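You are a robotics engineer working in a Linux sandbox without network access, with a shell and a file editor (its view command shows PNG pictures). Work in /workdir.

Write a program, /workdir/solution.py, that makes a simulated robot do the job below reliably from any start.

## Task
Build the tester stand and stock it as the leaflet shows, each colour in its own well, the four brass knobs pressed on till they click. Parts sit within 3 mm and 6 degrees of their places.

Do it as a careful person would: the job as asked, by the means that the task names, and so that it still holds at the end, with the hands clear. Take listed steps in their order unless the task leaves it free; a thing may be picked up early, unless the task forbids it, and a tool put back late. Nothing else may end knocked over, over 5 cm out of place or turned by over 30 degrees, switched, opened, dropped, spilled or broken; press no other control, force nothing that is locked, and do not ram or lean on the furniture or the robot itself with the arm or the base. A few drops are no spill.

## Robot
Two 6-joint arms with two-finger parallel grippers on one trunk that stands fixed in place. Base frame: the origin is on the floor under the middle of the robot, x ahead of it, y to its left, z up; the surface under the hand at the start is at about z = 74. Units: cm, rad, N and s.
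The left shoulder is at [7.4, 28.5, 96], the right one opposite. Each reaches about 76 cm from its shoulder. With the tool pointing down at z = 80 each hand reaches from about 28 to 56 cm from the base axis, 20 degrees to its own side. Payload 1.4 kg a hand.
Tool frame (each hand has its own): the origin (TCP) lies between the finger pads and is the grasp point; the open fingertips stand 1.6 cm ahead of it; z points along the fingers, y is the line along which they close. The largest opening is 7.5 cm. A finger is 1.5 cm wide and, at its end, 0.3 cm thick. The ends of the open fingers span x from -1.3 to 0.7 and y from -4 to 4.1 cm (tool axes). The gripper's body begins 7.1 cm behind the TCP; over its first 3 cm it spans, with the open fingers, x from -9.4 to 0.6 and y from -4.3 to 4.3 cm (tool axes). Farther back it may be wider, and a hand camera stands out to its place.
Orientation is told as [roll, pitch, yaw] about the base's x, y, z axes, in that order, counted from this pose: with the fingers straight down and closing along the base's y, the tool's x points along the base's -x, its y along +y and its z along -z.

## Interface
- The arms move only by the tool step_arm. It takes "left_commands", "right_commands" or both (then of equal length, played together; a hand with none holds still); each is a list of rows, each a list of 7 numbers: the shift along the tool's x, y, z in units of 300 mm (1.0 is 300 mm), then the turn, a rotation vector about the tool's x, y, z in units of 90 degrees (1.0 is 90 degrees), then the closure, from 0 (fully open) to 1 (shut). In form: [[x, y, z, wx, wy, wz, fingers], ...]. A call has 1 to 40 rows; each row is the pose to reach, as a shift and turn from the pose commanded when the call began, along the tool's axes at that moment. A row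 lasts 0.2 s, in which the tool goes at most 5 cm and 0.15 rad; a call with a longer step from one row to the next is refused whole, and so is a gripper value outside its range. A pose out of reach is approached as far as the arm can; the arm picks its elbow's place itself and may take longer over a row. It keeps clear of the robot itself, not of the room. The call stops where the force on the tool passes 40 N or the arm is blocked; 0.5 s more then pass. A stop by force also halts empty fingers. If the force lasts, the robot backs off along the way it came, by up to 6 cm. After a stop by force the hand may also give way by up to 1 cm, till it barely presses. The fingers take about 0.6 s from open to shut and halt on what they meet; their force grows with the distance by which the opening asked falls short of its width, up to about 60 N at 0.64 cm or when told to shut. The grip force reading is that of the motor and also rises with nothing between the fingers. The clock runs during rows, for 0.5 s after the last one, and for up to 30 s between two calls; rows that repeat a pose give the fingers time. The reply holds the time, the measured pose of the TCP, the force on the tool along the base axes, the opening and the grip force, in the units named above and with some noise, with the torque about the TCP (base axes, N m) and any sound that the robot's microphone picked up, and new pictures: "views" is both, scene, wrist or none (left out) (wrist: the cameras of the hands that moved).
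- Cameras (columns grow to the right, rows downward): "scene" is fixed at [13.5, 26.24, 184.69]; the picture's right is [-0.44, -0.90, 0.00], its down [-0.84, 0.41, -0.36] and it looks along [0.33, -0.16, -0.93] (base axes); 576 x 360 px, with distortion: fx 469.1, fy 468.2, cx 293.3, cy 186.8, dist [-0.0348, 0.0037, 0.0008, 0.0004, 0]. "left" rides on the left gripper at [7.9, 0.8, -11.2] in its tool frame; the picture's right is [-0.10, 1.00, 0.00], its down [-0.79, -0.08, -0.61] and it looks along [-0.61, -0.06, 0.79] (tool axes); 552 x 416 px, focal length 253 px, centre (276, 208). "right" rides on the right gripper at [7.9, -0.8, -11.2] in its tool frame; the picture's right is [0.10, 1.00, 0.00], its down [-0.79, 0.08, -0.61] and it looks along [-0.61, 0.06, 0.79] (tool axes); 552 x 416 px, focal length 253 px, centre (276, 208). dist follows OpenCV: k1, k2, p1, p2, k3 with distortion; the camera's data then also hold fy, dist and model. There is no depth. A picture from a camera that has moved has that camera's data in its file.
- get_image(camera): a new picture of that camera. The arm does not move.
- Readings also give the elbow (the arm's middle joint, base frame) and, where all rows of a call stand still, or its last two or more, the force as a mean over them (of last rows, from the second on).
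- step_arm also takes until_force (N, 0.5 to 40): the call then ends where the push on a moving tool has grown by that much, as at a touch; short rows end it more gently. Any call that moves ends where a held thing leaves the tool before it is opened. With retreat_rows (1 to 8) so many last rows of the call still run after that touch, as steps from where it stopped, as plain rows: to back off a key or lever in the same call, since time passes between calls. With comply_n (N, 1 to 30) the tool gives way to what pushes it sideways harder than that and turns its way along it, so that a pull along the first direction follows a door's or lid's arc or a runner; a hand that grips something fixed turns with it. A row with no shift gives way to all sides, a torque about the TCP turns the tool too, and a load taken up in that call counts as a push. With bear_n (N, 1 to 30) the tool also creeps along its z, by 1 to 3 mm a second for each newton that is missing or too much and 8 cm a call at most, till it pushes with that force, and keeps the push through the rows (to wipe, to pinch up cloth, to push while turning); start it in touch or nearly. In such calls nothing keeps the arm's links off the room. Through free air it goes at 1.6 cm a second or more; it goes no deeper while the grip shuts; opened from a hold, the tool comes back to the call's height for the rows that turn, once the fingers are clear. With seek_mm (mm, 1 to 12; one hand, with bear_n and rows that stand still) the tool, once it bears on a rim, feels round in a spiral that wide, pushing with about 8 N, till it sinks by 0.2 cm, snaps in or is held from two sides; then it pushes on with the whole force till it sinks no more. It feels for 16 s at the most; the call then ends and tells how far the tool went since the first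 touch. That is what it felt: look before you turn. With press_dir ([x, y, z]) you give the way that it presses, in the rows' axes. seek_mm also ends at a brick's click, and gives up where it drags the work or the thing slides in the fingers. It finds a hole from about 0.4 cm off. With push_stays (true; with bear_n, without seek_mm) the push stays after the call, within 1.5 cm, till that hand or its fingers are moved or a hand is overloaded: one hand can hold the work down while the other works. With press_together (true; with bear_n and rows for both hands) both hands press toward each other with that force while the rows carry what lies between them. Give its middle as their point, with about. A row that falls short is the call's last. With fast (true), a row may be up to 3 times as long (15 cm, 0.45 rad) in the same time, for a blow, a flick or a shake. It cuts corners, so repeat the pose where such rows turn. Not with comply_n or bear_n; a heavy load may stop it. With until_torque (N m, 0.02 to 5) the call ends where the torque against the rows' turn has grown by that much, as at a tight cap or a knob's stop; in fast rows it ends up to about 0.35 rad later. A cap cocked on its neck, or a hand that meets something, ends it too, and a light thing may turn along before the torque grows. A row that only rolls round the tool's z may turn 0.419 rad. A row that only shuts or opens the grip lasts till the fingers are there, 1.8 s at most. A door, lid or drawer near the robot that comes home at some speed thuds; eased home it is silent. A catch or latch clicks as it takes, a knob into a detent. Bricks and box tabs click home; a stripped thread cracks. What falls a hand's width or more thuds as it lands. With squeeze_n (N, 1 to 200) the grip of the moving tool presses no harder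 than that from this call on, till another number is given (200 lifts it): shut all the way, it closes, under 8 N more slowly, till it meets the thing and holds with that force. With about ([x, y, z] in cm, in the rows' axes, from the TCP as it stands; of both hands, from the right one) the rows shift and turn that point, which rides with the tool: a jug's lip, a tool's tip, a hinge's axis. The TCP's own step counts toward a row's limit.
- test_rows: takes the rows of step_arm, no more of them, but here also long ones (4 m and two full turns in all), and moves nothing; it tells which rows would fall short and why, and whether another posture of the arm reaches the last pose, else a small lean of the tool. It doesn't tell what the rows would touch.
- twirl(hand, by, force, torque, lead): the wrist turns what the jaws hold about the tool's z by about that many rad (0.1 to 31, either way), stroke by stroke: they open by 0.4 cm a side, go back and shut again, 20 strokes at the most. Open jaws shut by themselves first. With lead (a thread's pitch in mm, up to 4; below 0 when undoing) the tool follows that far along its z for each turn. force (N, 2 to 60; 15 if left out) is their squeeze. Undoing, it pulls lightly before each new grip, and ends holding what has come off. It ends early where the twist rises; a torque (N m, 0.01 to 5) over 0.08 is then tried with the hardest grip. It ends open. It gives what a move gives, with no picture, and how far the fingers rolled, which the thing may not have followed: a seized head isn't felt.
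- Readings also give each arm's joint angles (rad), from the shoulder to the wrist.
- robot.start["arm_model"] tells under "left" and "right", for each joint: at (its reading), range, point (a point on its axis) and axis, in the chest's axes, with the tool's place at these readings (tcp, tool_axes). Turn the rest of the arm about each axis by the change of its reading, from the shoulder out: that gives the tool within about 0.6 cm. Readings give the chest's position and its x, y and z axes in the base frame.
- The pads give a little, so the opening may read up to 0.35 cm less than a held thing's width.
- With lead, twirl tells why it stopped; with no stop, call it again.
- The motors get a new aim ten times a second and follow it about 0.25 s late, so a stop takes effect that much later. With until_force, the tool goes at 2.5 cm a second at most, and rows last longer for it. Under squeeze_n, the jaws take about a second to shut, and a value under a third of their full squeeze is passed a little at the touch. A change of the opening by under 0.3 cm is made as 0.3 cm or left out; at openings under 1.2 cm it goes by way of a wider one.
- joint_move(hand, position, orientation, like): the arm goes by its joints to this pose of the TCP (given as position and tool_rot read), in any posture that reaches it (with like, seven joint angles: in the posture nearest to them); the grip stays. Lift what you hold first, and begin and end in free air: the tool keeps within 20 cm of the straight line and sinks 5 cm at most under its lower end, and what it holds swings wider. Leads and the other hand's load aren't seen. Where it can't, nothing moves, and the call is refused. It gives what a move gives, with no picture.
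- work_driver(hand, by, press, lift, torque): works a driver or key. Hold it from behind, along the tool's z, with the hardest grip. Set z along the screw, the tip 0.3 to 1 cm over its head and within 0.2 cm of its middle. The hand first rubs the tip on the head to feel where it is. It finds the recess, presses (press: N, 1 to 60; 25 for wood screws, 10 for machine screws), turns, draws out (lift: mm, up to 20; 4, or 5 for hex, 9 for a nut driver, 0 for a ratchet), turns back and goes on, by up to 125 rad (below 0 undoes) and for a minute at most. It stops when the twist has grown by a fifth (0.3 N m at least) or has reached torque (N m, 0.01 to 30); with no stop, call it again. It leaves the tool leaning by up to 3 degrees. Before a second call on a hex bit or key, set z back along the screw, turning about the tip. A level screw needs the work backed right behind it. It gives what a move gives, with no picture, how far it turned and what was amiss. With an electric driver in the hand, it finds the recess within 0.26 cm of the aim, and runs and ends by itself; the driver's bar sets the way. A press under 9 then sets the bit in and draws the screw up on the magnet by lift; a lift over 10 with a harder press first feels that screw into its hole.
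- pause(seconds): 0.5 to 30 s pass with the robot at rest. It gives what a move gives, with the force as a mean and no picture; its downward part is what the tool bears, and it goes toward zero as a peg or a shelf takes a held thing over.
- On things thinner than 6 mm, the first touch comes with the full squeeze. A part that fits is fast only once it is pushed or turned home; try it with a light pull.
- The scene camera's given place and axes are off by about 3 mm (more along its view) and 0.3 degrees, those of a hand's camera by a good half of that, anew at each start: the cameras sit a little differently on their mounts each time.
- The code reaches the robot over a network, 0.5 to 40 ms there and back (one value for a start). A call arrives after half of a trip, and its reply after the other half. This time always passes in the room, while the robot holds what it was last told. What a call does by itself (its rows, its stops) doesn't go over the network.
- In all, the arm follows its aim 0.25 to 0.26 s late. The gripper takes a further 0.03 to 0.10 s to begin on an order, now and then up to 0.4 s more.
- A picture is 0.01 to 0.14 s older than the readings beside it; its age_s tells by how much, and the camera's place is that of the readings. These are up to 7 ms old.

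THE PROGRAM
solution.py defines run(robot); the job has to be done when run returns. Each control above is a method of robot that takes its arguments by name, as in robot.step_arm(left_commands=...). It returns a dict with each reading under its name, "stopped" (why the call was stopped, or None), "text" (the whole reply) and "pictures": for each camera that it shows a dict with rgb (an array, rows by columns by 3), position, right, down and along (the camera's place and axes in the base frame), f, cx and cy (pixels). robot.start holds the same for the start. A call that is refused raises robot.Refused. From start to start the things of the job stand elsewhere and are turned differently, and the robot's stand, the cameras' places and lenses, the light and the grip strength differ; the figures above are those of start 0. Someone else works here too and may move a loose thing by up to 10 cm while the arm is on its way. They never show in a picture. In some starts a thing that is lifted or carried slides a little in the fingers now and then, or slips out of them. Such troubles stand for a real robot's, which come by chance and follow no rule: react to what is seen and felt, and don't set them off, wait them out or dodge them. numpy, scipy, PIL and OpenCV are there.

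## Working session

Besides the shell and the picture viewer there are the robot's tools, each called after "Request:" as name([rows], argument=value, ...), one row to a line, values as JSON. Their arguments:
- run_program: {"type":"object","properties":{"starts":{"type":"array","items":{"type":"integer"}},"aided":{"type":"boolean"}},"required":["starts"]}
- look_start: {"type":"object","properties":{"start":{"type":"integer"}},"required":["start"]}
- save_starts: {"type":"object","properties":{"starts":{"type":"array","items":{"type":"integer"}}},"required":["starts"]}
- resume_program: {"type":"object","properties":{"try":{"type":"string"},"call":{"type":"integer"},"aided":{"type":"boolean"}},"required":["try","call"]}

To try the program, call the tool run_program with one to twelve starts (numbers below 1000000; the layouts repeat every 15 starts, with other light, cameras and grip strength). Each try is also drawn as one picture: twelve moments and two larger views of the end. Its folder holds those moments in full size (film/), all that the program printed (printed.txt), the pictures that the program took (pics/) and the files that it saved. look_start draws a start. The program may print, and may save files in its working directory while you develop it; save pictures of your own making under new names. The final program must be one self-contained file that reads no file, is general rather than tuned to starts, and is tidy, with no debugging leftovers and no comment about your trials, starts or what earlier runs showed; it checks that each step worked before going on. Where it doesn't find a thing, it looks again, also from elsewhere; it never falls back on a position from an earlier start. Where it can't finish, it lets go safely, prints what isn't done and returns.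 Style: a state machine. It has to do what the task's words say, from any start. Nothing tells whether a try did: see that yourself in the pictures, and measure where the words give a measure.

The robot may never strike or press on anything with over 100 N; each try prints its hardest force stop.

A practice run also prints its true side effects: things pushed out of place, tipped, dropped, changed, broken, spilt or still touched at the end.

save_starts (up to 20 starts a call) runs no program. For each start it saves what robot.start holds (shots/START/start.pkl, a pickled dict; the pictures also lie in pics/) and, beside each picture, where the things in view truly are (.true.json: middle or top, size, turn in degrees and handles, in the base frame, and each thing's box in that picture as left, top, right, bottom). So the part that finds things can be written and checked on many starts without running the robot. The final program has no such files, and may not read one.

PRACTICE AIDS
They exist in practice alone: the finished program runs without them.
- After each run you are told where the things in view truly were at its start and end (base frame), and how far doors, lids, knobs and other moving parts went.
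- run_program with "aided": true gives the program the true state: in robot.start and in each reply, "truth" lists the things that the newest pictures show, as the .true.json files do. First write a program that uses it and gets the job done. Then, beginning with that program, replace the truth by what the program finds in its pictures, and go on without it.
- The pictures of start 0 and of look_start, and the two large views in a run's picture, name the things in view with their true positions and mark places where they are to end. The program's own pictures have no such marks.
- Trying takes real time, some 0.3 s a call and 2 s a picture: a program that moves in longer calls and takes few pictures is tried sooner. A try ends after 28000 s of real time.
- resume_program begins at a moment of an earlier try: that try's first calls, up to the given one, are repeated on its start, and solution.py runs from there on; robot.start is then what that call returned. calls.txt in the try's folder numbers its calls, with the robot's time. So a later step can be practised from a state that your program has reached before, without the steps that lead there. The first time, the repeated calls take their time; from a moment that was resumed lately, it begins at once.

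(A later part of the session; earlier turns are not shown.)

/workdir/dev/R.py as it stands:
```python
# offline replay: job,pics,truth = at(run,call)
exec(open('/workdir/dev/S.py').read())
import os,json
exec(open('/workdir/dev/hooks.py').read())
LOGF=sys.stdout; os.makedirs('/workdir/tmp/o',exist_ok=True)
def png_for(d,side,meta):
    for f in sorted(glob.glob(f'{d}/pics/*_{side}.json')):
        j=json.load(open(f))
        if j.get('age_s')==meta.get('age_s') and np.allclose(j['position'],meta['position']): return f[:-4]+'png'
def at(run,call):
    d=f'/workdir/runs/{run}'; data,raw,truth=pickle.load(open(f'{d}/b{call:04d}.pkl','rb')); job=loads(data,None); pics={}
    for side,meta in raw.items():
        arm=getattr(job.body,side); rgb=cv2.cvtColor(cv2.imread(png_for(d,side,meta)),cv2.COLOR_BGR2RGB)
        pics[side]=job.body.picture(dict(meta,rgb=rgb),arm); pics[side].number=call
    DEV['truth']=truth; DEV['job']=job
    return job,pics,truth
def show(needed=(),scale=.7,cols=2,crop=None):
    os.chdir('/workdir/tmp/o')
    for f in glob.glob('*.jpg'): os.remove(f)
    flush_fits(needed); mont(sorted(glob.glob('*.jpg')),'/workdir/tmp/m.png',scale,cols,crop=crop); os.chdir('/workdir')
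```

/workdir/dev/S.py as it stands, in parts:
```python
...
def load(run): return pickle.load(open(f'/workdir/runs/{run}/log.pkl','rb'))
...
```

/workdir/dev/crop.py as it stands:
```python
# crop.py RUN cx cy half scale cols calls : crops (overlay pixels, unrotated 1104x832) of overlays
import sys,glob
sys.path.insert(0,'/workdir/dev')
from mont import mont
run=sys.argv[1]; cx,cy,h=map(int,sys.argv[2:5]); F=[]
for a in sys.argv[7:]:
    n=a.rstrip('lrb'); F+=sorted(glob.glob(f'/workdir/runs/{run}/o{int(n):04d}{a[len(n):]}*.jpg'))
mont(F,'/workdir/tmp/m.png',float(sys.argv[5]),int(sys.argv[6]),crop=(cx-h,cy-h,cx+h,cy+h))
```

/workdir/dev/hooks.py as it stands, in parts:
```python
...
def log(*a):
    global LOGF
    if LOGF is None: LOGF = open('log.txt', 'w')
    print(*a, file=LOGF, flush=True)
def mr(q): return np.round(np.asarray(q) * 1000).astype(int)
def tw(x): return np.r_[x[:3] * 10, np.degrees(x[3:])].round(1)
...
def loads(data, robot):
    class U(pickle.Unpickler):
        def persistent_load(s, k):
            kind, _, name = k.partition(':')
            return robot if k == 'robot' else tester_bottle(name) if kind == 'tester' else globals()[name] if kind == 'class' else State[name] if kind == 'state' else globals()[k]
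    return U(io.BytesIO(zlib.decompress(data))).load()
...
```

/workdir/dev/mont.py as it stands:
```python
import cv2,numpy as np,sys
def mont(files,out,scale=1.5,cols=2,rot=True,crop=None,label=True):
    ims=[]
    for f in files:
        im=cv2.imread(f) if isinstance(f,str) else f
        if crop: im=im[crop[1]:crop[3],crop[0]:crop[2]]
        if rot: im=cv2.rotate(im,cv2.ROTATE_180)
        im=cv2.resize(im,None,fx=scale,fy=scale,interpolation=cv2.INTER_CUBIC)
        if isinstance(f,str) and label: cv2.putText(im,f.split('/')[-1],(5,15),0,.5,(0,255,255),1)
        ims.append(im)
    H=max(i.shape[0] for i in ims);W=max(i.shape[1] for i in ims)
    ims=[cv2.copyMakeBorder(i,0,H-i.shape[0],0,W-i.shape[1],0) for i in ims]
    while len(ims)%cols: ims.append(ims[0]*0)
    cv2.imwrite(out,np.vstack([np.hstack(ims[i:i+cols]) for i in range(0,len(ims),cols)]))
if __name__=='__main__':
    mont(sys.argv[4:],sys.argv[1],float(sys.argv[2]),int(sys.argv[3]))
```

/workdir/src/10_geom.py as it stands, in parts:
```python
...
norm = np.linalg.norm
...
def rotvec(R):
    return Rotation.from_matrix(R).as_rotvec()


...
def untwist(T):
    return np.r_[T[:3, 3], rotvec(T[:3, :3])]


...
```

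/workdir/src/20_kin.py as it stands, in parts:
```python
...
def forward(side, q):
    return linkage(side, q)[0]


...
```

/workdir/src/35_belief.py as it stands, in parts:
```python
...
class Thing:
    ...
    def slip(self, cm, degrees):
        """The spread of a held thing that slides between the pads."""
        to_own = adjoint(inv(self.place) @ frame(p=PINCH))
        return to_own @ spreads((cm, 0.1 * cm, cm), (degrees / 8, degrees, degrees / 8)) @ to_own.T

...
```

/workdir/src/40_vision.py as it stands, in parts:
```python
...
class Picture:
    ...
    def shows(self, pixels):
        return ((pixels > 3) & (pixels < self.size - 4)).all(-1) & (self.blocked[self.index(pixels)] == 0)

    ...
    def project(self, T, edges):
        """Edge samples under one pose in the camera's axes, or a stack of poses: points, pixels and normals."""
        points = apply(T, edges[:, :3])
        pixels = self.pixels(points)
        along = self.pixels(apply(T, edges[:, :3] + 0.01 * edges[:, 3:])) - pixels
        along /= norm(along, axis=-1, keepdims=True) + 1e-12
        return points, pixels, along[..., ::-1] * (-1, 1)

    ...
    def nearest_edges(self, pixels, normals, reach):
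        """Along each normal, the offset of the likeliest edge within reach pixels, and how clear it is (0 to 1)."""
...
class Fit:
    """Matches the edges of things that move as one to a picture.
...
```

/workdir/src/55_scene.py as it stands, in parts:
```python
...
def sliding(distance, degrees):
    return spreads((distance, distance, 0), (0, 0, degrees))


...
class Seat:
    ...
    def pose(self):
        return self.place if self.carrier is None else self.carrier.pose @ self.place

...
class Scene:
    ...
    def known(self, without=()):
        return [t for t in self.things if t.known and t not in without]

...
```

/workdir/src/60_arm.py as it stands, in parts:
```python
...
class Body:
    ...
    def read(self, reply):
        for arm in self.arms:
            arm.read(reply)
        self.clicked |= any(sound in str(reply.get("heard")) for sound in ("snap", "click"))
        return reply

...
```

```bash
cd /workdir && python3 dev/B.py 028_start8; awk '/^== c/{n=substr($2,2)+0} n>=155 && n<=225' runs/028_start8/log.txt | grep -v "drag" | cut -c1-200 | head -120
```

```text
028_start8 c24 side pa | c24 side pa l1.0/45 !c37 place for side panel has been moved.. | c62 side pa r0.8/45. | c93 side pa l2.3/50..~ | c125 plain s r2.9/45. | c159 slotted r0.1/25 shove base [-16.6 36.7 0. 0. 0. 24. ] !c173 right arm held thing left tool | c181 slotted r0.0/15 shove base [-31.2 26.3 0. -0. 0. 14. ] | c201 slotted l1.6/40...... !c286 can't line up slotted shelf...... !c361 can't line up slotted shelf...... !c434 can't line up slotted shelf...... !c507 can't line up slotted shelf...... !c581 can't line up slotted shelf...... !c655 GIVEUP  == end c655 t1391
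== c155 t322 RELEASE plain shelf (18)
  c156 323.9 r let_go.rest n1 dq[ 0 -1  4 -2  0  0] p[ 56.95 -10.87  81.15] w4.93 F[-3.4, -0.5, -1.8] 
  c157 325.2 r let_go.rest n3 dq[0 0 0 0 0 0] p[ 56.95 -10.87  81.15] w6.83 F[-2.0, -0.2, -0.8] 
  c158 327.3 r straight.follow n8 dq[ -32    5 -183  204   -1  -49] p[ 57.22 -12.35  85.59] w6.83 F[-12.5, -0.3, 0.3] 
   pic c159 l: plain s 0.90/273/0.6 [ 1.  -0.2 -0.5 -0.2 -0.4 -0.4]; side pa 0.80/55/0.3 [0.  0.1 0.  0.1 0.1 0.1]; side pa 0.85/108/0.6 [ 0.   0.1  0.2 -0.  -0.1  0.1]
   pic c159 r: plain s 0.85/178/0.7 [-0.3 -0.8  0.3  0.1  0.2  0.1]; side pa 0.98/42/0.4 [-0.  -0.3  0.1  0.  -0.  -0.1]; side pa 0.74/85/0.3 [-0.   0.1 -0.2  0.  -0.   0. ]
      true [0.11 0.09 6.1 ] z[79.4, 80.8] yaw0 est [ 0.15 -0.01  6.13] yaw-0.0
     error plain shelf [-0.1 -0.1  0.2  0.1 -0.1 -0.1] [0.03 0.14]
== c159 t328 PLAN slotted shelf (17)
     right cost 0.1 pinch [-6.6  13.05  2.8 ] pitch 25 cpu 0.8 shove base [-16.6  36.7   0.    0.    0.   24. ]
== c159 t328 SHOVE slotted shelf (17)
  c160 334.3 l travel.follow n21 dq[ 870 -785  239 1078  541  501] p[ 29.02  29.92 100.85] w7.5 F[3.9, -2.0, 2.0] 
  c161 341.3 r travel.follow n32 dq[ 551 -251  557 -593 1010 2038] p[47.47  3.81 81.96] w5.4 F[-7.6, -6.6, -0.2] 
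   pic c162 r: base 0.86/432/1.2 [-1.2  0.9  0.8 -0.2 -0.1 -0.1]
      true [0.  0.  1.2] z[74.0, 76.4] yaw0 est [-0.   0.   1.2] yaw0.0
  c163 344.3 r straight.follow n7 dq[ -2  87  -4 -90  12   9] p[48.38  4.18 78.09] w5.4 F[-6.5, -6.4, 0.9] 
  c164 app 012345 left[-5  0 -7  4  5  3] [ 2.8 -1.8  1.6] drift[ 0 -6 -2 -6  3  2]
   pic c165 r: base 0.88/287/1.0 [ 0.4 -0.5 -0.3  0.2  0.1 -0. ]
      true [0.  0.  1.2] z[74.0, 76.4] yaw0 est [-0.   0.   1.2] yaw0.0
     miss 1.0 [-1.7 -0.3 -0.8  0.1 -0.2  0.2] h-0.14
  c166 348.8 r shut.rest n6 dq[ 0 -1 -2  1 13 -2] p[48.53  3.85 77.35] w3.81 F[2.1, 1.9, -1.1] 
== c173 t357 RECOVER slotted shelf (17) TROUBLE the right arm stopped in row 3 (right hand): the held thing left the tool; the commanded pose is now the measured one
  c174 357.9 r let_go.rest n1 dq[ 1  0 -2  2  2  1] p[40.59  5.4  77.5 ] w0.0 F[1.3, 0.8, 0.0] 
  c175 359.0 r let_go.rest n3 dq[ 2 -1  1 -3 -3  2] p[40.55  5.51 77.54] w5.46 F[-0.8, -0.4, -1.1] 
  c176 361.1 r straight.follow n8 dq[  -1 -110   -3  103   -2   -2] p[40.09  5.1  82.12] w5.46 F[2.0, 2.0, -3.8] 
== c176 t361 SEARCH slotted shelf (17)
  c177 364.4 l travel.follow n12 dq[ -25  547 -140 -394  -16  -32] p[41.88 29.04 89.4 ] w7.5 F[-5.9, 1.2, -0.9] 
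   pic c178 l: !base 0.23/554/1.7; !base 0.28/489/5.2; ?base 0.88/366/0.8; slotted 0.99/348/0.7 [-0.7 -0.4  0.5  0.1  0.2 -0.1]
      true [ 5.52 36.6   0.7 ] z[74.0, 75.4] yaw-20 est [ 5.53 36.68  0.7 ] yaw-20.3
  c179 367.1 r sync n0 dq[ 1  1  1 -1  0  0] p[40.05  5.17 82.17] w5.46 F[1.5, 2.1, -0.8] 
  c180 370.3 r travel.follow n13 dq[-345   93 -529  696   41  270] p[47.64 -8.33 90.62] w7.5 F[-6.5, -3.9, -1.9] 
   pic c181 r: base 0.88/639/1.0 [ 0.6 -0.6 -1.3 -0.1 -0.2  0. ]; easel 0.90/87/3.6
      true [0.  0.  1.2] z[74.0, 76.4] yaw0 est [ 0.  -0.   1.2] yaw0.0
== c181 t371 PLAN slotted shelf (17)
     right cost 0.0 pinch [-6.6  13.05  2.8 ] pitch 15 cpu 1.1 shove base [-31.2  26.3   0.   -0.    0.   14. ]
== c181 t371 SHOVE slotted shelf (17)
  c182 375.4 r travel.follow n11 dq[ 236   93  170 -341   19  -86] p[44.26  1.66 82.3 ] w5.4 F[-0.4, -0.3, 2.8] 
   pic c183 r: base 0.88/379/0.6 [ 0.2 -0.1 -0.1 -0.1  0.1 -0.2]
      true [0.  0.  1.2] z[74.0, 76.4] yaw0 est [ 0.  -0.   1.2] yaw-0.0
  c184 378.3 r straight.follow n7 dq[ -1  87  21 -94  -5  -4] p[44.5   1.8  77.84] w5.4 F[-2.3, -0.6, 1.8] 
  c185 app 123 left[ 1  6 -6  9  0  0] [-1.4 -0.2 -1.3] drift[ 0 -4 -3 -3  3  2]
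  c186 app 123 left[ 1  5 -5  1  0  1] [ 0.1  0.8 -1. ] drift[ 0 -3 -5 -3  3  2]
   pic c187 r: base 0.84/227/0.8 [ 0.2 -0.6  0.   0.1  0.1  0.1]
      true [0.  0.  1.2] z[74.0, 76.4] yaw0 est [ 0.  -0.   1.2] yaw0.0
     miss 0.7 [-0.4  0.2  1.  -0.2  0.3 -0.1] h0.09
  c188 385.0 r shut.rest n6 dq[ 0  0 -3  2  1  1] p[44.51  1.9  77.63] w3.81 F[1.3, 2.4, 0.3] 
  c198 395.9 r let_go.rest n2 dq[-4  1  2  2  6  0] p[38.56 -0.16 77.54] w3.78 F[-0.5, -1.7, -2.1] 
  c199 397.0 r let_go.rest n3 dq[-2  1 -1  0  2  0] p[38.61 -0.21 77.54] w5.38 F[-1.6, -2.0, -0.3] 
  c200 399.1 r straight.follow n8 dq[  3 -95 -26 120   1   4] p[38.15 -0.48 81.81] w5.38 F[0.2, -1.5, -3.1] 
   pic c201 r: base 0.82/359/0.9 [-2.9 -2.4 -0.8 -0.2  0.2 -1.4]
      true [0.  0.  1.2] z[74.0, 76.4] yaw0 est [ 0.  -0.   1.2] yaw0.0
     shove left [ 6.2 10.3  0.   0.  -0.   1.5]
== c201 t400 PLAN slotted shelf (17)
     left cost 1.6 pinch [0.  0.  1.3] pitch 40 cpu 0.1 
== c201 t400 PICK slotted shelf (17)
  c202 406.5 l travel.follow n27 dq[ 210  481 -323  191  691 1871] p[48.92 30.39 80.07] w7.5 F[-7.2, -2.7, 0.2] 
   pic c203 l: slotted 0.91/244/0.6 [ 0.2 -0.7 -0.1 -0.   0.   0. ]; !blue te 0.30/40/0.3
      true [16.16 32.52  0.7 ] z[74.0, 75.4] yaw-32 est [16.42 32.46  0.7 ] yaw-32.8
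  c204 409.6 l straight.follow n7 dq[ -23   58   67 -147   12  -45] p[48.9  29.41 76.2 ] w7.5 F[0.4, 1.4, 2.5] 
  c205 app 012345 left[-8 -2 12  4  6 17] [-4.  -5.  -1.1] drift[ 1 -4  4 -1  1  3]
  c206 app 0345 left[-4  1  2  0  6  6] [-0.3 -2.6 -0.1] drift[ 1 -4  4 -1  3  5]
  c207 app 045 left[-5 -3  8 -2 -1  4] [-1.8 -2.1 -0.6] drift[-1 -4  4 -1  2  6]
  c208 app 012345 left[ 1 -2  9  9  5 13] [-4.1 -1.  -0.4] drift[ 0 -4  6  2  4  9]
  c209 app 0345 left[-2  0  2  8  3  3] [-2.4 -1.9 -0.1] drift[-1 -4  6  4  5  9]
  c210 app 0345 left[-3  0  1  0  3  2] [-0.2 -1.8  0.1] drift[-2 -4  6  4  5 10]
   pic c211 l: slotted 0.84/246/0.4 [ 0.  -0.3 -0.  -0.1  0.  -0.1]
      true [16.16 32.52  0.7 ] z[74.0, 75.4] yaw-32 est [16.4  32.46  0.7 ] yaw-32.8
     miss 1.1 [-1.3 -0.6  1.1 -0.3 -1.1  0.3] h-0.00
  c212 423.9 l shut.rest n6 dq[ 0  0  0 -1  0 -1] p[48.61 28.86 75.84] w5.54 F[-3.7, -1.8, 0.0] 
  c213 425.4 l straight.follow n5 dq[ -1 -11 -24  46   1  -2] p[48.58 28.83 76.75] w5.54 F[-0.9, -0.5, -4.6] 
   pic c214 l: slotted 0.88/222/0.4 [ 0.  -0.4  0.2 -0.1 -0.2 -0. ]; !slotted 0.88/223/0.2 [-0.  -0.4  0.2 -0.1 -0.4 -0. ]
      true [16.16 32.52  1.6 ] z[74.9, 76.4] yaw-32 est [16.38 32.42  1.65] yaw-32.8
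== c214 t426 CARRY slotted shelf (17)
  c215 431.1 r travel.follow n20 dq[-774 -854  300  596  -84 -203] p[ 29.21 -29.89 100.99] w5.38 F[3.3, 1.4, 2.0] 
  c216 437.8 l travel.follow n28 dq[ -692    64  -672  -163  -378 -1403] p[54.65 -3.76 91.44] w5.54 F[-5.5, 3.6, -1.7] 
  c217 441.7 r travel.follow n16 dq[  375   272   311 -1248  -163  -110] p[ 45.66 -12.72  92.95] w7.48 F[0.6, -0.4, 2.7] 
   pic c218 l: blue te 0.93/86/3.1; slotted 0.89/222/0.3 [ 0.   0.2 -0.   0.1  0.  -0. ]; !slotted 0.88/222/0.1 [ 0.   0.2 -0.   0.1  0.1 -0. ]
   pic c218 r: slotted 0.77/232/0.6 [-0.4  0.4  0.1  0.2 -0.2  0.1]; !slotted 0.77/234/0.6 [-0.6 -0.1  0.1  0.3 -0.2  1.1]; side pa 0.91/93/1.1 [ 0.6  0.1  0.  -0.2 -0.1 -0. ]; side pa 0.86/111/0.3 [0
      true [ 5.04  1.4  16.2 ] z[89.3, 91.1] yaw0 est [ 5.19  1.34 16.23] yaw-0.1
  c219 444.9 l straight.follow n5 dq[-16  73  -7 -64 -11 -13] p[55.13 -4.91 88.07] w5.54 F[-2.8, 2.2, 0.7] 
  c220 446.2 l straight.follow n4 dq[ 22  22 -99  21  19  19] p[56.8  -5.05 90.18] w5.54 F[-10.6, 6.7, -3.3] 
== c220 t446 ALIGN slotted shelf (17)
  c221 app 012345 left[ -3 -37  50 -32  -2  -9] [-2.  -1.4  7. ] drift[-2 -6  8  0  5  8]
  c222 app 012345 left[ -3 -40  64 -35   1 -10] [-3.8 -0.8  4.6] drift[-3 -8  8 -3  5  5]
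  c223 app 012345 left[ -4 -32  49 -25   1  -5] [-3.6 -0.7  3.8] drift[-4 -8  8 -7  5  4]
  c224 app 012345 left[ -3 -34  55 -19   3   0] [-5.6  0.4  2.2] drift[ -5  -8   8 -10   6   4]
  c225 app 012345 left[ -3 -24  31   1   1  -7] [-5.6  0.7  2.6] drift[ -6  -8   8 -10   6   2]
  c226 app 01345 left[ -1 -38  56 -28   1  -3] [-2.7  0.8  5. ] drift[ -6  -8   8 -13   7   1]
  c227 app 012345 left[ -3 -47  62 -11   3  -1] [-7.4  1.8  6.2] drift[ -7  -8   8 -14   7   1]
  c228 app 012345 left[ -2 -42  61 -13   0   2] [-6.4  2.2  4.3] drift[ -7  -8   8 -14   7   2]
  c229 app 012345 left[ -3 -39  53 -17  -3  -3] [-4.5  1.4  5.6] drift[ -7  -8   8 -14   6   1]
  c230 app 012345 left[ -3 -44  66 -29  -4  -6] [-4.1  1.2  5.3] drift[ -7  -8   8 -14   5  -1]
   pic c231 l: slotted 0.84/223/2.1 [-0.   0.1  0.   0.7  0.1 -0. ]; !slotted 0.86/223/0.1 [-0.   0.1  0.   0.8  0.2 -0. ]
   pic c231 r: slotted 0.80/289/2.0 [ 0.3  1.   1.1  0.3 -0.2  0. ]; !slotted 0.82/288/0.4 [ 0.1  1.3  1.2  0.3 -0.3  0.1]; side pa 0.83/90/0.6 [ 0.3 -0.  -0.1 -0.2 -0.1 -0. ]; side pa 0.77/112/0.1 [ 
      true [ 5.99 -0.33 12.8 ] z[86.0, 87.6] yaw0 est [ 6.08 -0.41 12.83] yaw-0.3
     miss inf [-3.   3.9  0.1 -0.6 -0.1  0.4] h0.12
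  c232 app 012345 left[ -2 -41  58 -21  -2   1] [-4.4  1.9  5.7] drift[ -7  -8   8 -14   5   0]
  c233 app 012345 left[ -1 -37  49 -10  -1  -5] [-5.1  2.3  4.9] drift[ -7  -8   8 -14   5  -2]
  c234 app 012345 left[  0 -36  44  -5   1   0] [-4.7  2.9  5.7] drift[ -7  -8   8 -14   5  -2]
  c235 app 123 left[  2 -21  30  -2   0   1] [-3.2  3.1  1.5] drift[ -7  -8   8 -14   5  -2]
  c236 app 01345 left[ -1 -28  33 -12   0  -1] [-2.4  0.4  5.7] drift[ -7  -8   8 -14   5  -2]
  c237 app 123 left[  1 -26  46 -13   2   0] [-3.9  2.8  0.5] drift[ -7  -8   8 -14   5  -2]
  c238 app 123 left[  0 -21  35  -5   1   1] [-4.1  2.4  0.4] drift[ -7  -8   8 -14   5  -2]
  c239 app 123 left[  0 -43  58 -25  -2  -1] [-2.9  2.   6.9] drift[ -7  -8   8 -14   5  -2]
  c240 app 123 left[  2 -38  50  -5   1   2] [-5.1  4.   5. ] drift[ -7  -8   8 -14   5  -2]
  c241 app 123 left[  1 -35  48 -13   1   0] [-3.8  2.6  5. ] drift[ -7  -8   8 -14   5  -2]
   pic c242 l: slotted 0.85/223/0.8 [-0.  -0.  -0.2  0.2  0.1  0. ]; !slotted 0.85/223/0.2 [-0.  -0.1 -0.3  0.2  0.3  0. ]
   pic c242 r: slotted 0.80/290/1.4 [ 0.4  1.   0.7  0.  -0.1  0. ]; !slotted 0.80/290/0.3 [ 0.5  0.8  0.7  0.1 -0.1  0.3]; side pa 0.79/94/0.3 [ 0.1 -0.1 -0.1 -0.1 -0.1 -0.1]; side pa 0.83/110/0.4 [ 
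      true [ 5.93 -0.42 12.9 ] z[86.1, 87.6] yaw1 est [ 6.   -0.47 12.91] yaw0.2
     miss inf [-2.   4.5  0.1  0.  -0.4 -0.1] h0.20
  c243 app 012345 left[ -3 -32  38  -8  -1  -2] [-4.6  0.4  6. ] drift[ -7  -8   8 -14   5  -2]
  c244 app 012345 left[ -1 -31  40 -11   1   4] [-3.4  1.7  4.8] drift[ -7  -8   8 -14   5  -1]
  c245 app 012345 left[ -1 -32  45 -15   0  -6] [-4.1  1.3  4.1] drift[ -7  -8   8 -14   5  -3]
  c246 app 012345 left[ -1 -33  53 -10   1   2] [-6.   2.8  1.4] drift[ -7  -8   8 -14   6  -2]
  c247 app 012345 left[ -1 -27  34  -7  -2  -1] [-3.4  1.8  3.9] drift[ -7  -8   8 -14   5  -2]
  c248 app 123 left[  2 -29  52 -10   0   1] [-5.   4.2 -0.3] drift[ -7  -8   8 -14   5  -2]
  c249 app 123 left[ -1 -33  56 -15   1  -1] [-5.8  2.5  0.7] drift[ -7  -8   8 -14   5  -2]
  c250 app 123 left[  1 -29  52 -12  -1   0] [-5.   4.1 -0.9] drift[ -7  -8   8 -14   5  -2]
  c251 app 123 left[  1 -33  57 -15   1   0] [-5.1  3.6  0.8] drift[ -7  -8   8 -14   5  -2]
  c252 app 012345 left[ -2 -25  32   2   1   4] [-5.3  1.6  3.1] drift[ -7  -8   8 -14   5  -1]
```

```bash
cd /workdir && cat > tmp/a2.py <<'E'
exec(open('/workdir/dev/R.py').read())
rec=pickle.load(open('runs/028_start8/rec.pkl','rb'))
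for r,nx in zip(rec,rec[1:]):
    if 155<=r['n']<=224 and ('left_commands' in r['kw'] and r['who']!='pictures' or r['r']['stopped']):
        q=r['q']['left']; c=nx['cmd']['left']
        print(r['n'],r['who'],'q',q,'cmd-q',mr(c-q),((forward('left',c)-forward('left',q))[:3,3]*10).round(1))
        if r['n'] in (173,177,202,216): print('     ',[l for l in r['r']['text'].split('\n') if not l.startswith(('left_','right_','chest','time','truth'))][:4])
E
python3 tmp/a2.py | cut -c1-400
```

```text
160 travel.follow q [-0.01 -0.19  1.87  1.25  0.   -0.03] cmd-q [  9 -13   7  12   8  17] [-5.2  1.4  0.6]
173 drag q [-0.01 -0.19  1.87  1.25  0.   -0.03] cmd-q [  9 -11   2  12   8  17] [-4.   1.4  1.6]
      ["right joints allow a turn about the tool's z of: [1.745, -2.269]", 'stopped in row 3 (right hand): the held thing left the tool; the commanded pose is now the measured one']
177 travel.follow q [-0.04  0.36  1.73  0.86 -0.02 -0.06] cmd-q [-5  5 -8 -1 -1 -1] [ 2.3 -1.8  0.2]
      ["left joints allow a turn about the tool's z of: [2.094, -2.094]"]
202 travel.follow q [0.17 0.84 1.4  1.05 0.67 1.81] cmd-q [ 3 17 -3 15 17 22] [-3.4 -2.  -4.4]
      ["left joints allow a turn about the tool's z of: [0.175, -4.014]"]
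204 straight.follow q [0.15 0.9  1.47 0.9  0.69 1.76] cmd-q [-7 18 17  4 18  5] [-9.8 -7.  -8.8]
205 approach q [0.14 0.91 1.46 0.9  0.69 1.76] cmd-q [ 4 16 26 13 18 30] [-13.7  -3.4  -9.5]
206 approach q [0.13 0.91 1.46 0.91 0.67 1.76] cmd-q [ 2 -3  6  9 20 20] [-2.  -2.6  1.7]
207 approach q [0.13 0.91 1.45 0.92 0.67 1.76] cmd-q [ 0 -6 12 -3 14 19] [-1.1 -2.4  1.2]
208 approach q [0.14 0.91 1.47 0.89 0.69 1.76] cmd-q [ 5 16 25 19 20 29] [-14.6  -3.4  -8.9]
209 approach q [0.14 0.91 1.47 0.9  0.67 1.77] cmd-q [ 2 -4  8 20 20 22] [-5.  -3.2  1.9]
210 approach q [0.13 0.91 1.46 0.91 0.67 1.77] cmd-q [ 0 -4  7 14 20 22] [-3.2 -3.5  2.1]
212 shut.rest q [0.13 0.91 1.46 0.91 0.67 1.77] cmd-q [-2 -4  6  4  5 11] [-1.7 -1.9  0.9]
213 straight.follow q [0.13 0.9  1.44 0.96 0.67 1.77] cmd-q [ -1 -52   7  10  15  12] [ 5.7 -2.1 20.8]
216 travel.follow q [-0.56  0.96  0.76  0.8   0.29  0.37] cmd-q [-11 -26  54 -59  -1 -12] [-1.3 -7.   1.8]
      ["left joints allow a turn about the tool's z of: [1.745, -2.443]"]
219 straight.follow q [-0.57  1.04  0.75  0.74  0.28  0.35] cmd-q [-11 -24  74 -67   1 -13] [-4.4 -6.3 -5.4]
220 straight.follow q [-0.55  1.06  0.65  0.76  0.3   0.37] cmd-q [ -6 -36  76 -49  15   5] [-5.5 -3.9 -0.6]
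221 approach q [-0.55  1.07  0.71  0.75  0.3   0.37] cmd-q [ -1 -22  63 -29  19  11] [-6.3  0.2 -5.9]
222 approach q [-0.55  1.07  0.69  0.75  0.3   0.37] cmd-q [ -2 -28  78 -35  21   8] [-8.1  0.1 -7.5]
223 approach q [-0.55  1.07  0.71  0.74  0.3   0.37] cmd-q [ -3 -21  64 -28  21  11] [-7.6 -0.8 -6.8]
224 approach q [-0.55  1.07  0.7   0.73  0.3   0.36] cmd-q [ -3 -23  70 -26  23  14] [-9.3 -0.6 -8. ]
```

```bash
cd /workdir && cat > tmp/a3.py <<'E'
exec(open('/workdir/dev/R.py').read())
for c in (646,649,652,658,665,673,693,711):
    try: data,raw,truth=pickle.load(open(f'runs/028_start0/b{c:04d}.pkl','rb'))
    except Exception as e: print(c,e); continue
    job=loads(data,None); t=job.step.thing
    m=min([u for u in truth if 'holder' in u['name']],key=lambda u:norm(t.pose[:2,3]-u['centre'][:2]))
    print(c,m, 'est tilt',np.degrees(rotvec(t.pose[:3,:3])), 'in hand', tw(untwist(t.place))[:3] if t.carrier in job.arms else '')
E
python3 tmp/a3.py | cut -c1-420; python3 dev/crop.py 028_start0 555 340 110 2.6 3 646r 649r 658r 665r 673r 693r
```

```text
646 {'name': 'blotter holder', 'centre': [58.4, -35.0, 78.8], 'size': [1.2, 1.2, 8.4], 'yaw': -90.0, 'tilt': 0, 'foot_top_z': [74.6, 83.0]} est tilt [ 0.06  0.01 -0.34] in hand 
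649 {'name': 'blotter holder', 'centre': [58.2, -35.0, 81.2], 'size': [1.2, 1.2, 8.4], 'yaw': -90.0, 'tilt': 1, 'foot_top_z': [77.0, 85.4]} est tilt [ 0.07  0.71 -0.58] in hand [ 9.7  0.  30.2]
652 {'name': 'blotter holder', 'centre': [37.8, -7.0, 84.4], 'size': [1.2, 1.2, 8.4], 'yaw': -93.0, 'tilt': 6, 'foot_top_z': [80.1, 88.6]} est tilt [-0.05  0.33 -3.66] in hand [12.1 -0.3 25.9]
658 {'name': 'blotter holder', 'centre': [38.9, -6.5, 81.2], 'size': [1.2, 1.2, 8.4], 'yaw': -94.0, 'tilt': 8, 'foot_top_z': [76.9, 85.4]} est tilt [ 0.87 -0.39 -4.56] in hand [12.3 -0.4 26.5]
665 {'name': 'blotter holder', 'centre': [39.2, -6.9, 80.6], 'size': [1.2, 1.2, 8.4], 'yaw': -94.0, 'tilt': 8, 'foot_top_z': [76.3, 84.9]} est tilt [-0.35 -0.27 -4.75] in hand [12.5 -0.3 26.4]
673 {'name': 'blotter holder', 'centre': [39.0, -6.5, 81.3], 'size': [1.2, 1.2, 8.4], 'yaw': -93.0, 'tilt': 9, 'foot_top_z': [77.0, 85.6]} est tilt [ 0.91 -0.72 -4.19] in hand [12.7 -0.2 26.3]
693 {'name': 'blotter holder', 'centre': [39.3, -6.4, 81.3], 'size': [1.2, 1.2, 8.4], 'yaw': -93.0, 'tilt': 8, 'foot_top_z': [77.0, 85.5]} est tilt [ 0.22 -1.1  -4.1 ] in hand [13.2 -0.5 25. ]
711 [Errno 2] No such file or directory: 'runs/028_start0/b0711.pkl'
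```

View /workdir/tmp/m.png

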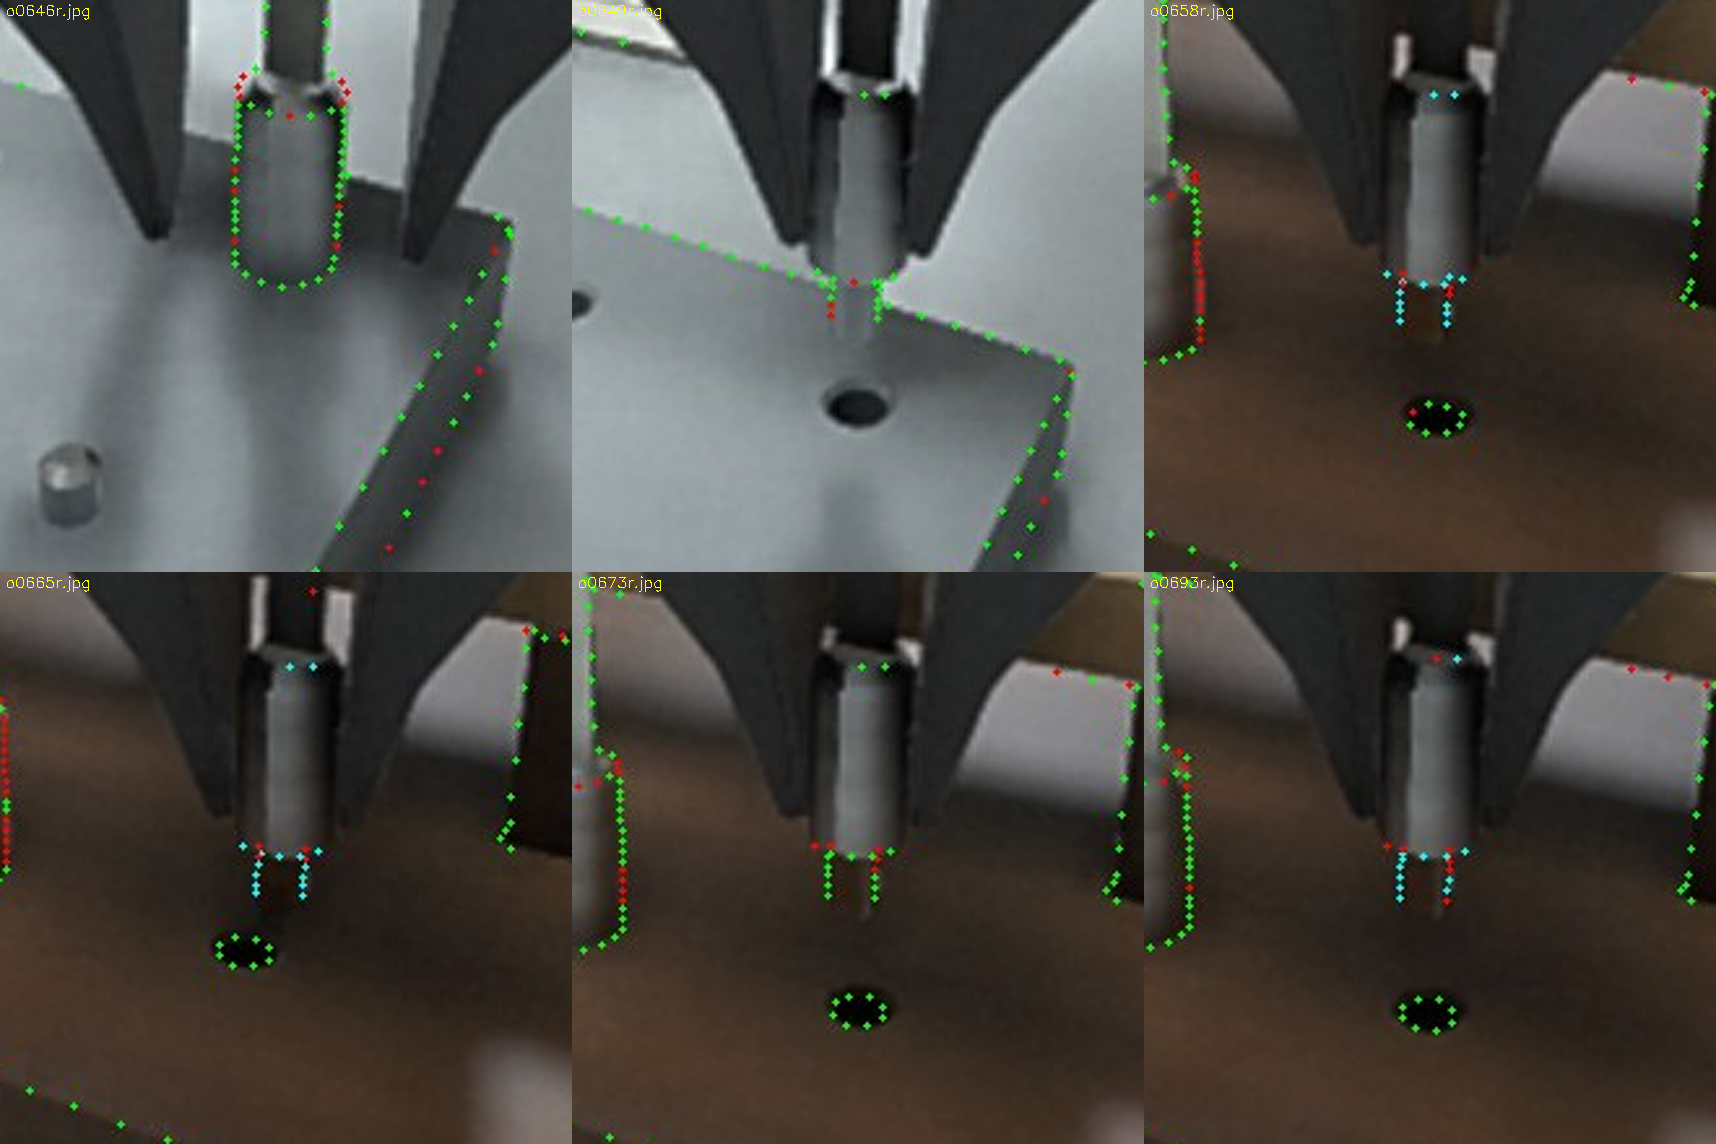

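```bash
cd /workdir && cat > tmp/a4.py <<'E'
import re,glob
import numpy as np
for f in sorted(glob.glob('runs/02*/log.txt')+glob.glob('runs/019*/log.txt')):
    st=''
    for l in open(f):
        if l.startswith('=='): st=l.strip()[3:40]
        if 'pic c' not in l: continue
        for m in re.finditer(r'!(\S+ ?\S*?) ([\d.]+)/(\d+)/([\d.]+) \[([^\]]*)\]; (\S+ ?\S*?) ([\d.]+)/(\d+)/([\d.]+) \[([^\]]*)\]',l):
            if m[1]==m[6]:
                x=np.array(m[10].split(),float)
                if np.abs(x[:3]).max()>1.5 or np.abs(x[3:]).max()>2.5: print(f[5:16],l.split(':')[0].strip(),st,'|',m[1],m[2],m[3],m[4],'->',m[7],m[8],m[9],x)
E
python3 tmp/a4.py | cut -c1-170
```

```text
020_start3/ pic c32 l c24 t69 PICK side panel (21) | side pa 0.65 104 0.9 -> 0.74 100 0.5 [-2.4  0.1  0.9  0.2 -0.2 -0.7]
020_start3/ pic c46 l c38 t104 ALIGN side panel (21) | side pa 0.65 55 0.3 -> 0.72 54 2.0 [ 1.6  0.6 -0.2  1.8 -0.8  0.6]
020_start3/ pic c49 l c38 t104 ALIGN side panel (21) | side pa 0.65 55 0.6 -> 0.76 59 1.1 [-1.6 -0.2 -3.8  0.4  5.9 -0.5]
020_start3/ pic c49 r c38 t104 ALIGN side panel (21) | side pa 0.41 121 1.5 -> 0.80 127 1.2 [ 1.6  0.3  3.1  0.  -6.   2.1]
020_start6/ pic c35 r c33 t88 CARRY side panel (20) | side pa 0.64 129 2.1 -> 0.76 132 0.5 [ 3.2  0.8  1.1  0.5 -1.4 -0.7]
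022_start2/ pic c129 l c126 t274 CARRY slotted shelf (17) | slotted 0.39 221 1.1 -> 0.92 225 1.2 [-0.1 -0.1 -5.8 -0.3  0.5 -0.2]
022_start3/ pic c199 l c166 t372 ALIGN plain shelf (18) | plain s 0.71 194 5.2 -> 0.73 194 1.3 [ 2.4  1.5  4.6 -1.5 -0.4  0.6]
022_start8/ pic c180 l c158 t337 ALIGN plain shelf (18) | plain s 0.95 154 5.4 -> 0.92 154 1.5 [ 2.3  1.1  4.7 -2.1 -1.  -0.7]
022_start8/ pic c191 l c158 t337 ALIGN plain shelf (18) | plain s 0.61 150 4.0 -> 0.95 138 1.8 [ 2.9  1.1  6.  -2.  -0.9  0.1]
026_start2/ pic c213 l c206 t427 INSERT knob (15) | side pa 0.63 38 0.1 -> 0.91 33 1.0 [ 0.7 -1.9  0.8  1.4 -0.4  1. ]
026_start2/ pic c309 r c306 t616 CARRY name board (12) | name bo 0.10 60 0.6 -> 1.00 78 1.4 [ 0.1  0.7 -6.  -0.8  0.5  0.6]
027_start2/ pic c360 r c357 t731 ALIGN green tester (11) | green t 0.42 80 0.3 -> 0.75 99 1.8 [-0.1 -1.2 -8.9 -0.8 -0.   0. ]
028_start0/ pic c151 r c148 t307 CARRY slotted shelf (17) | slotted 0.74 170 1.0 -> 0.96 178 4.2 [-0.3  0.1 -2.5 -0.5  5.2  0.3]
028_start0/ pic c159 r c153 t322 ALIGN slotted shelf (17) | slotted 0.72 245 2.1 -> 0.84 237 2.8 [ 0.8  0.4  1.4 -0.  -3.7  0.4]
028_start0/ pic c187 r c178 t357 PICK knob (16) | knob 0.75 24 0.3 -> 1.00 21 0.8 [-0.4 -1.7  0.9  4.  -1.8 -0. ]
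028_start0/ pic c207 l c203 t416 RELEASE knob (16) | side pa 0.55 60 1.0 -> 0.88 60 1.5 [ 1.7 -1.5 -1.8  3.5 -0.2  0.8]
028_start0/ pic c216 r c207 t421 PICK knob (15) | knob 0.86 14 0.7 -> 0.93 14 0.8 [ 1.2  0.3 -1.  -0.6  5.  -0. ]
028_start0/ pic c219 r c216 t442 CARRY knob (15) | knob 0.86 14 0.3 -> 1.00 14 0.7 [-0.9 -0.1  1.3  0.4 -4.4  0. ]
028_start0/ pic c245 r c237 t474 PICK knob (14) | knob 0.80 15 0.4 -> 1.00 15 0.7 [-1.8 -0.8  1.4  1.3 -3.  -0. ]
028_start0/ pic c387 r c383 t781 ALIGN orange tester (10) | orange  0.70 88 0.5 -> 0.78 88 1.0 [-2.4 -1.3  2.6  0.4 -1.8  0.1]
028_start0/ pic c399 r c393 t798 INSERT orange tester (10) | orange  0.68 87 1.0 -> 0.77 86 1.3 [-3.5 -1.5  3.4  0.3 -1.7 -0.1]
028_start0/ pic c420 r c416 t840 ALIGN blue tester (9) | blue te 0.76 88 0.3 -> 0.84 88 0.9 [-1.1 -1.8  3.1  1.2 -1.4  0. ]
028_start0/ pic c423 r c416 t840 ALIGN blue tester (9) | blue te 0.72 88 0.4 -> 0.81 88 1.1 [-1.  -2.1  3.3  1.3 -1.5  0. ]
028_start0/ pic c476 r c472 t941 ALIGN purple tester (7) | purple  0.74 88 0.5 -> 0.83 88 0.6 [-1.3 -0.8  2.3  0.5 -0.7 -0. ]
028_start0/ pic c480 r c472 t941 ALIGN purple tester (7) | purple  0.74 87 0.5 -> 0.84 88 1.0 [-1.1 -1.2  3.5  0.9 -2.1  0.1]
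028_start0/ pic c504 r c496 t976 PICK red tester (6) | red tes 0.65 86 0.5 -> 0.76 86 3.3 [ 19.2   0.8   1.4   0.3 -22.3   0.2]
028_start0/ pic c506 l c504 t992 CARRY red tester (6) | red tes 0.52 83 1.9 -> 0.94 79 3.0 [-19.8  -0.1   8.   -0.4  21.6  -0.1]
028_start0/ pic c524 r c518 t1028 INSERT red tester (6) | red tes 0.73 86 0.5 -> 0.83 86 1.2 [-2.7 -0.8  4.1 -0.6 -1.3  0. ]
028_start0/ pic c539 r c533 t1048 INSERT red tester (6) | red tes 0.71 86 0.3 -> 0.79 86 1.0 [-1.9 -0.6  3.7 -0.4 -1.6 -0. ]
028_start0/ pic c649 r c641 t1253 PICK blotter holder (2) | blotter 0.82 17 1.0 -> 0.94 17 1.1 [-3.6 -1.6  2.8 -2.3  5.7 -0. ]
028_start0/ pic c770 r c763 t1496 INSERT blotter holder (2) | blotter 0.81 16 0.1 -> 0.94 16 0.7 [-3.1 -1.   1.2 -1.4  4.2 -0. ]
028_start1/ pic c402 l c397 t779 INSERT green tester (11) | green t 0.67 79 0.5 -> 0.81 80 0.6 [ 1.6  0.5  0.5  0.6 -0.6 -5.8]
028_start1/ pic c418 r c415 t807 CARRY orange tester (10) | orange  0.80 88 0.7 -> 0.88 86 0.6 [-1.4 -1.1  2.2  0.7 -0.2 -0.1]
028_start1/ pic c423 r c419 t818 ALIGN orange tester (10) | orange  0.71 87 0.4 -> 0.91 86 1.2 [-1.5 -1.8  3.9  1.3 -1.3  0. ]
028_start1/ pic c426 r c419 t818 ALIGN orange tester (10) | orange  0.86 87 0.5 -> 0.97 86 1.0 [-0.9 -1.2  3.1  1.5 -1.5 -0. ]
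028_start1/ pic c511 r c506 t985 ALIGN purple tester (7) | purple  0.78 87 0.4 -> 0.86 86 0.9 [-1.3 -0.7  3.4  0.2 -1.2  0. ]
028_start1/ pic c523 r c506 t985 ALIGN purple tester (7) | purple  0.76 87 0.2 -> 0.84 86 0.9 [-1.3 -0.5  3.2  0.4 -0.9 -0. ]
028_start1/ pic c530 r c506 t985 ALIGN purple tester (7) | purple  0.84 86 0.3 -> 0.92 86 0.7 [-1.1 -0.4  2.7  0.2 -0.7  0. ]
028_start6/ pic c147 l c129 t286 ALIGN plain shelf (18) | plain s 0.35 135 0.7 -> 0.85 122 0.5 [-0.  -0.9 -0.4 -4.2  0.2  0.1]
028_start6/ pic c166 l c129 t286 ALIGN plain shelf (18) | plain s 0.35 119 0.7 -> 0.94 108 0.6 [-0.1 -1.1 -0.4 -4.8  0.3  0.1]
028_start6/ pic c171 r c168 t358 RECOVER plain shelf (18) TR | plain s 0.63 239 3.3 -> 0.85 238 2.4 [-2.6  8.8 -1.  -0.4 -0.1  1. ]
028_start6/ pic c180 l c177 t377 RECOVER plain shelf (18) TR | plain s 0.64 103 2.4 -> 0.89 105 1.7 [-0.  -7.5  2.8  0.7  0.2 -0.9]
028_start8/ pic c89 r c83 t188 INSERT side panel (20) | side pa 0.86 98 0.7 -> 0.94 94 0.6 [-2.5  0.4  0.1  0.3  1.3  0.5]
028_start8/ pic c113 r c108 t235 ALIGN side panel (19) | side pa 0.77 144 0.8 -> 0.85 144 0.6 [-0.2 -0.1 -2.2 -1.6  0.4  0. ]
```

```bash
cd /workdir && cat > tmp/a5.py <<'E'
exec(open('/workdir/dev/R.py').read())
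LOGF=open('/dev/null','w')
tiles=[]
for run,c,side in (('028_start1',415,'r'),('028_start1',418,'r'),('028_start0',504,'r'),('028_start0',383,'r'),('028_start0',383,'l'),('028_start1',418,'l')):
    cs=[int(f[-8:-4]) for f in glob.glob(f'runs/{run}/b*.pkl')]; c=max(k for k in cs if k<=c)
    job,pics,truth=at(run,c); side={'r':'right','l':'left'}[side]
    if side not in pics: print('no',run,c,side); continue
    pic=pics[side]; t=job.step.thing
    f=Fit(pic,[t],job.scene.known(),t.slip(.02,.2) if t.carrier else sliding(.02,.08)).run()
    P,px,n=pic.project(f.relative,f.edges); s=pic.shows(px); o,cl=pic.nearest_edges(px,n,2.5)
    m=px.mean(0).round().astype(int); h=55; k=6
    im=np.clip(pic.colour*pic.white*1.3,0,255).astype(np.uint8)[:,:,::-1]
    im=cv2.resize(np.ascontiguousarray(im[max(m[1]-h,0):m[1]+h,m[0]-40:m[0]+40]),None,fx=k,fy=k,interpolation=cv2.INTER_CUBIC)
    for q,ss,oo in zip(px,s,o):
        if ss: cv2.circle(im,tuple(((q-[m[0]-40,max(m[1]-h,0)]+.5)*k-.5).round().astype(int).tolist()),2,(0,255,0) if abs(oo)<.8 else (0,0,255),-1)
    T=np.zeros((2*h*k,80*k,3),np.uint8); T[:im.shape[0],:im.shape[1]]=im; tiles.append(T[::-1,::-1]); print(run,c,side,f.share,f.count)
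cv2.imwrite('tmp/m.png',np.vstack([np.hstack(tiles[:3]),np.hstack((tiles[3:]+[0*tiles[0]]*3)[:3])]))
E
python3 tmp/a5.py
```

```text
028_start1 415 right 0.8068181818181818 88
028_start1 418 right 0.8275862068965517 87
028_start0 504 right 0.6511627906976745 86
028_start0 382 right 0.9310344827586207 87
028_start0 382 left 0.9375 80
028_start1 418 left 0.8481012658227848 79
```

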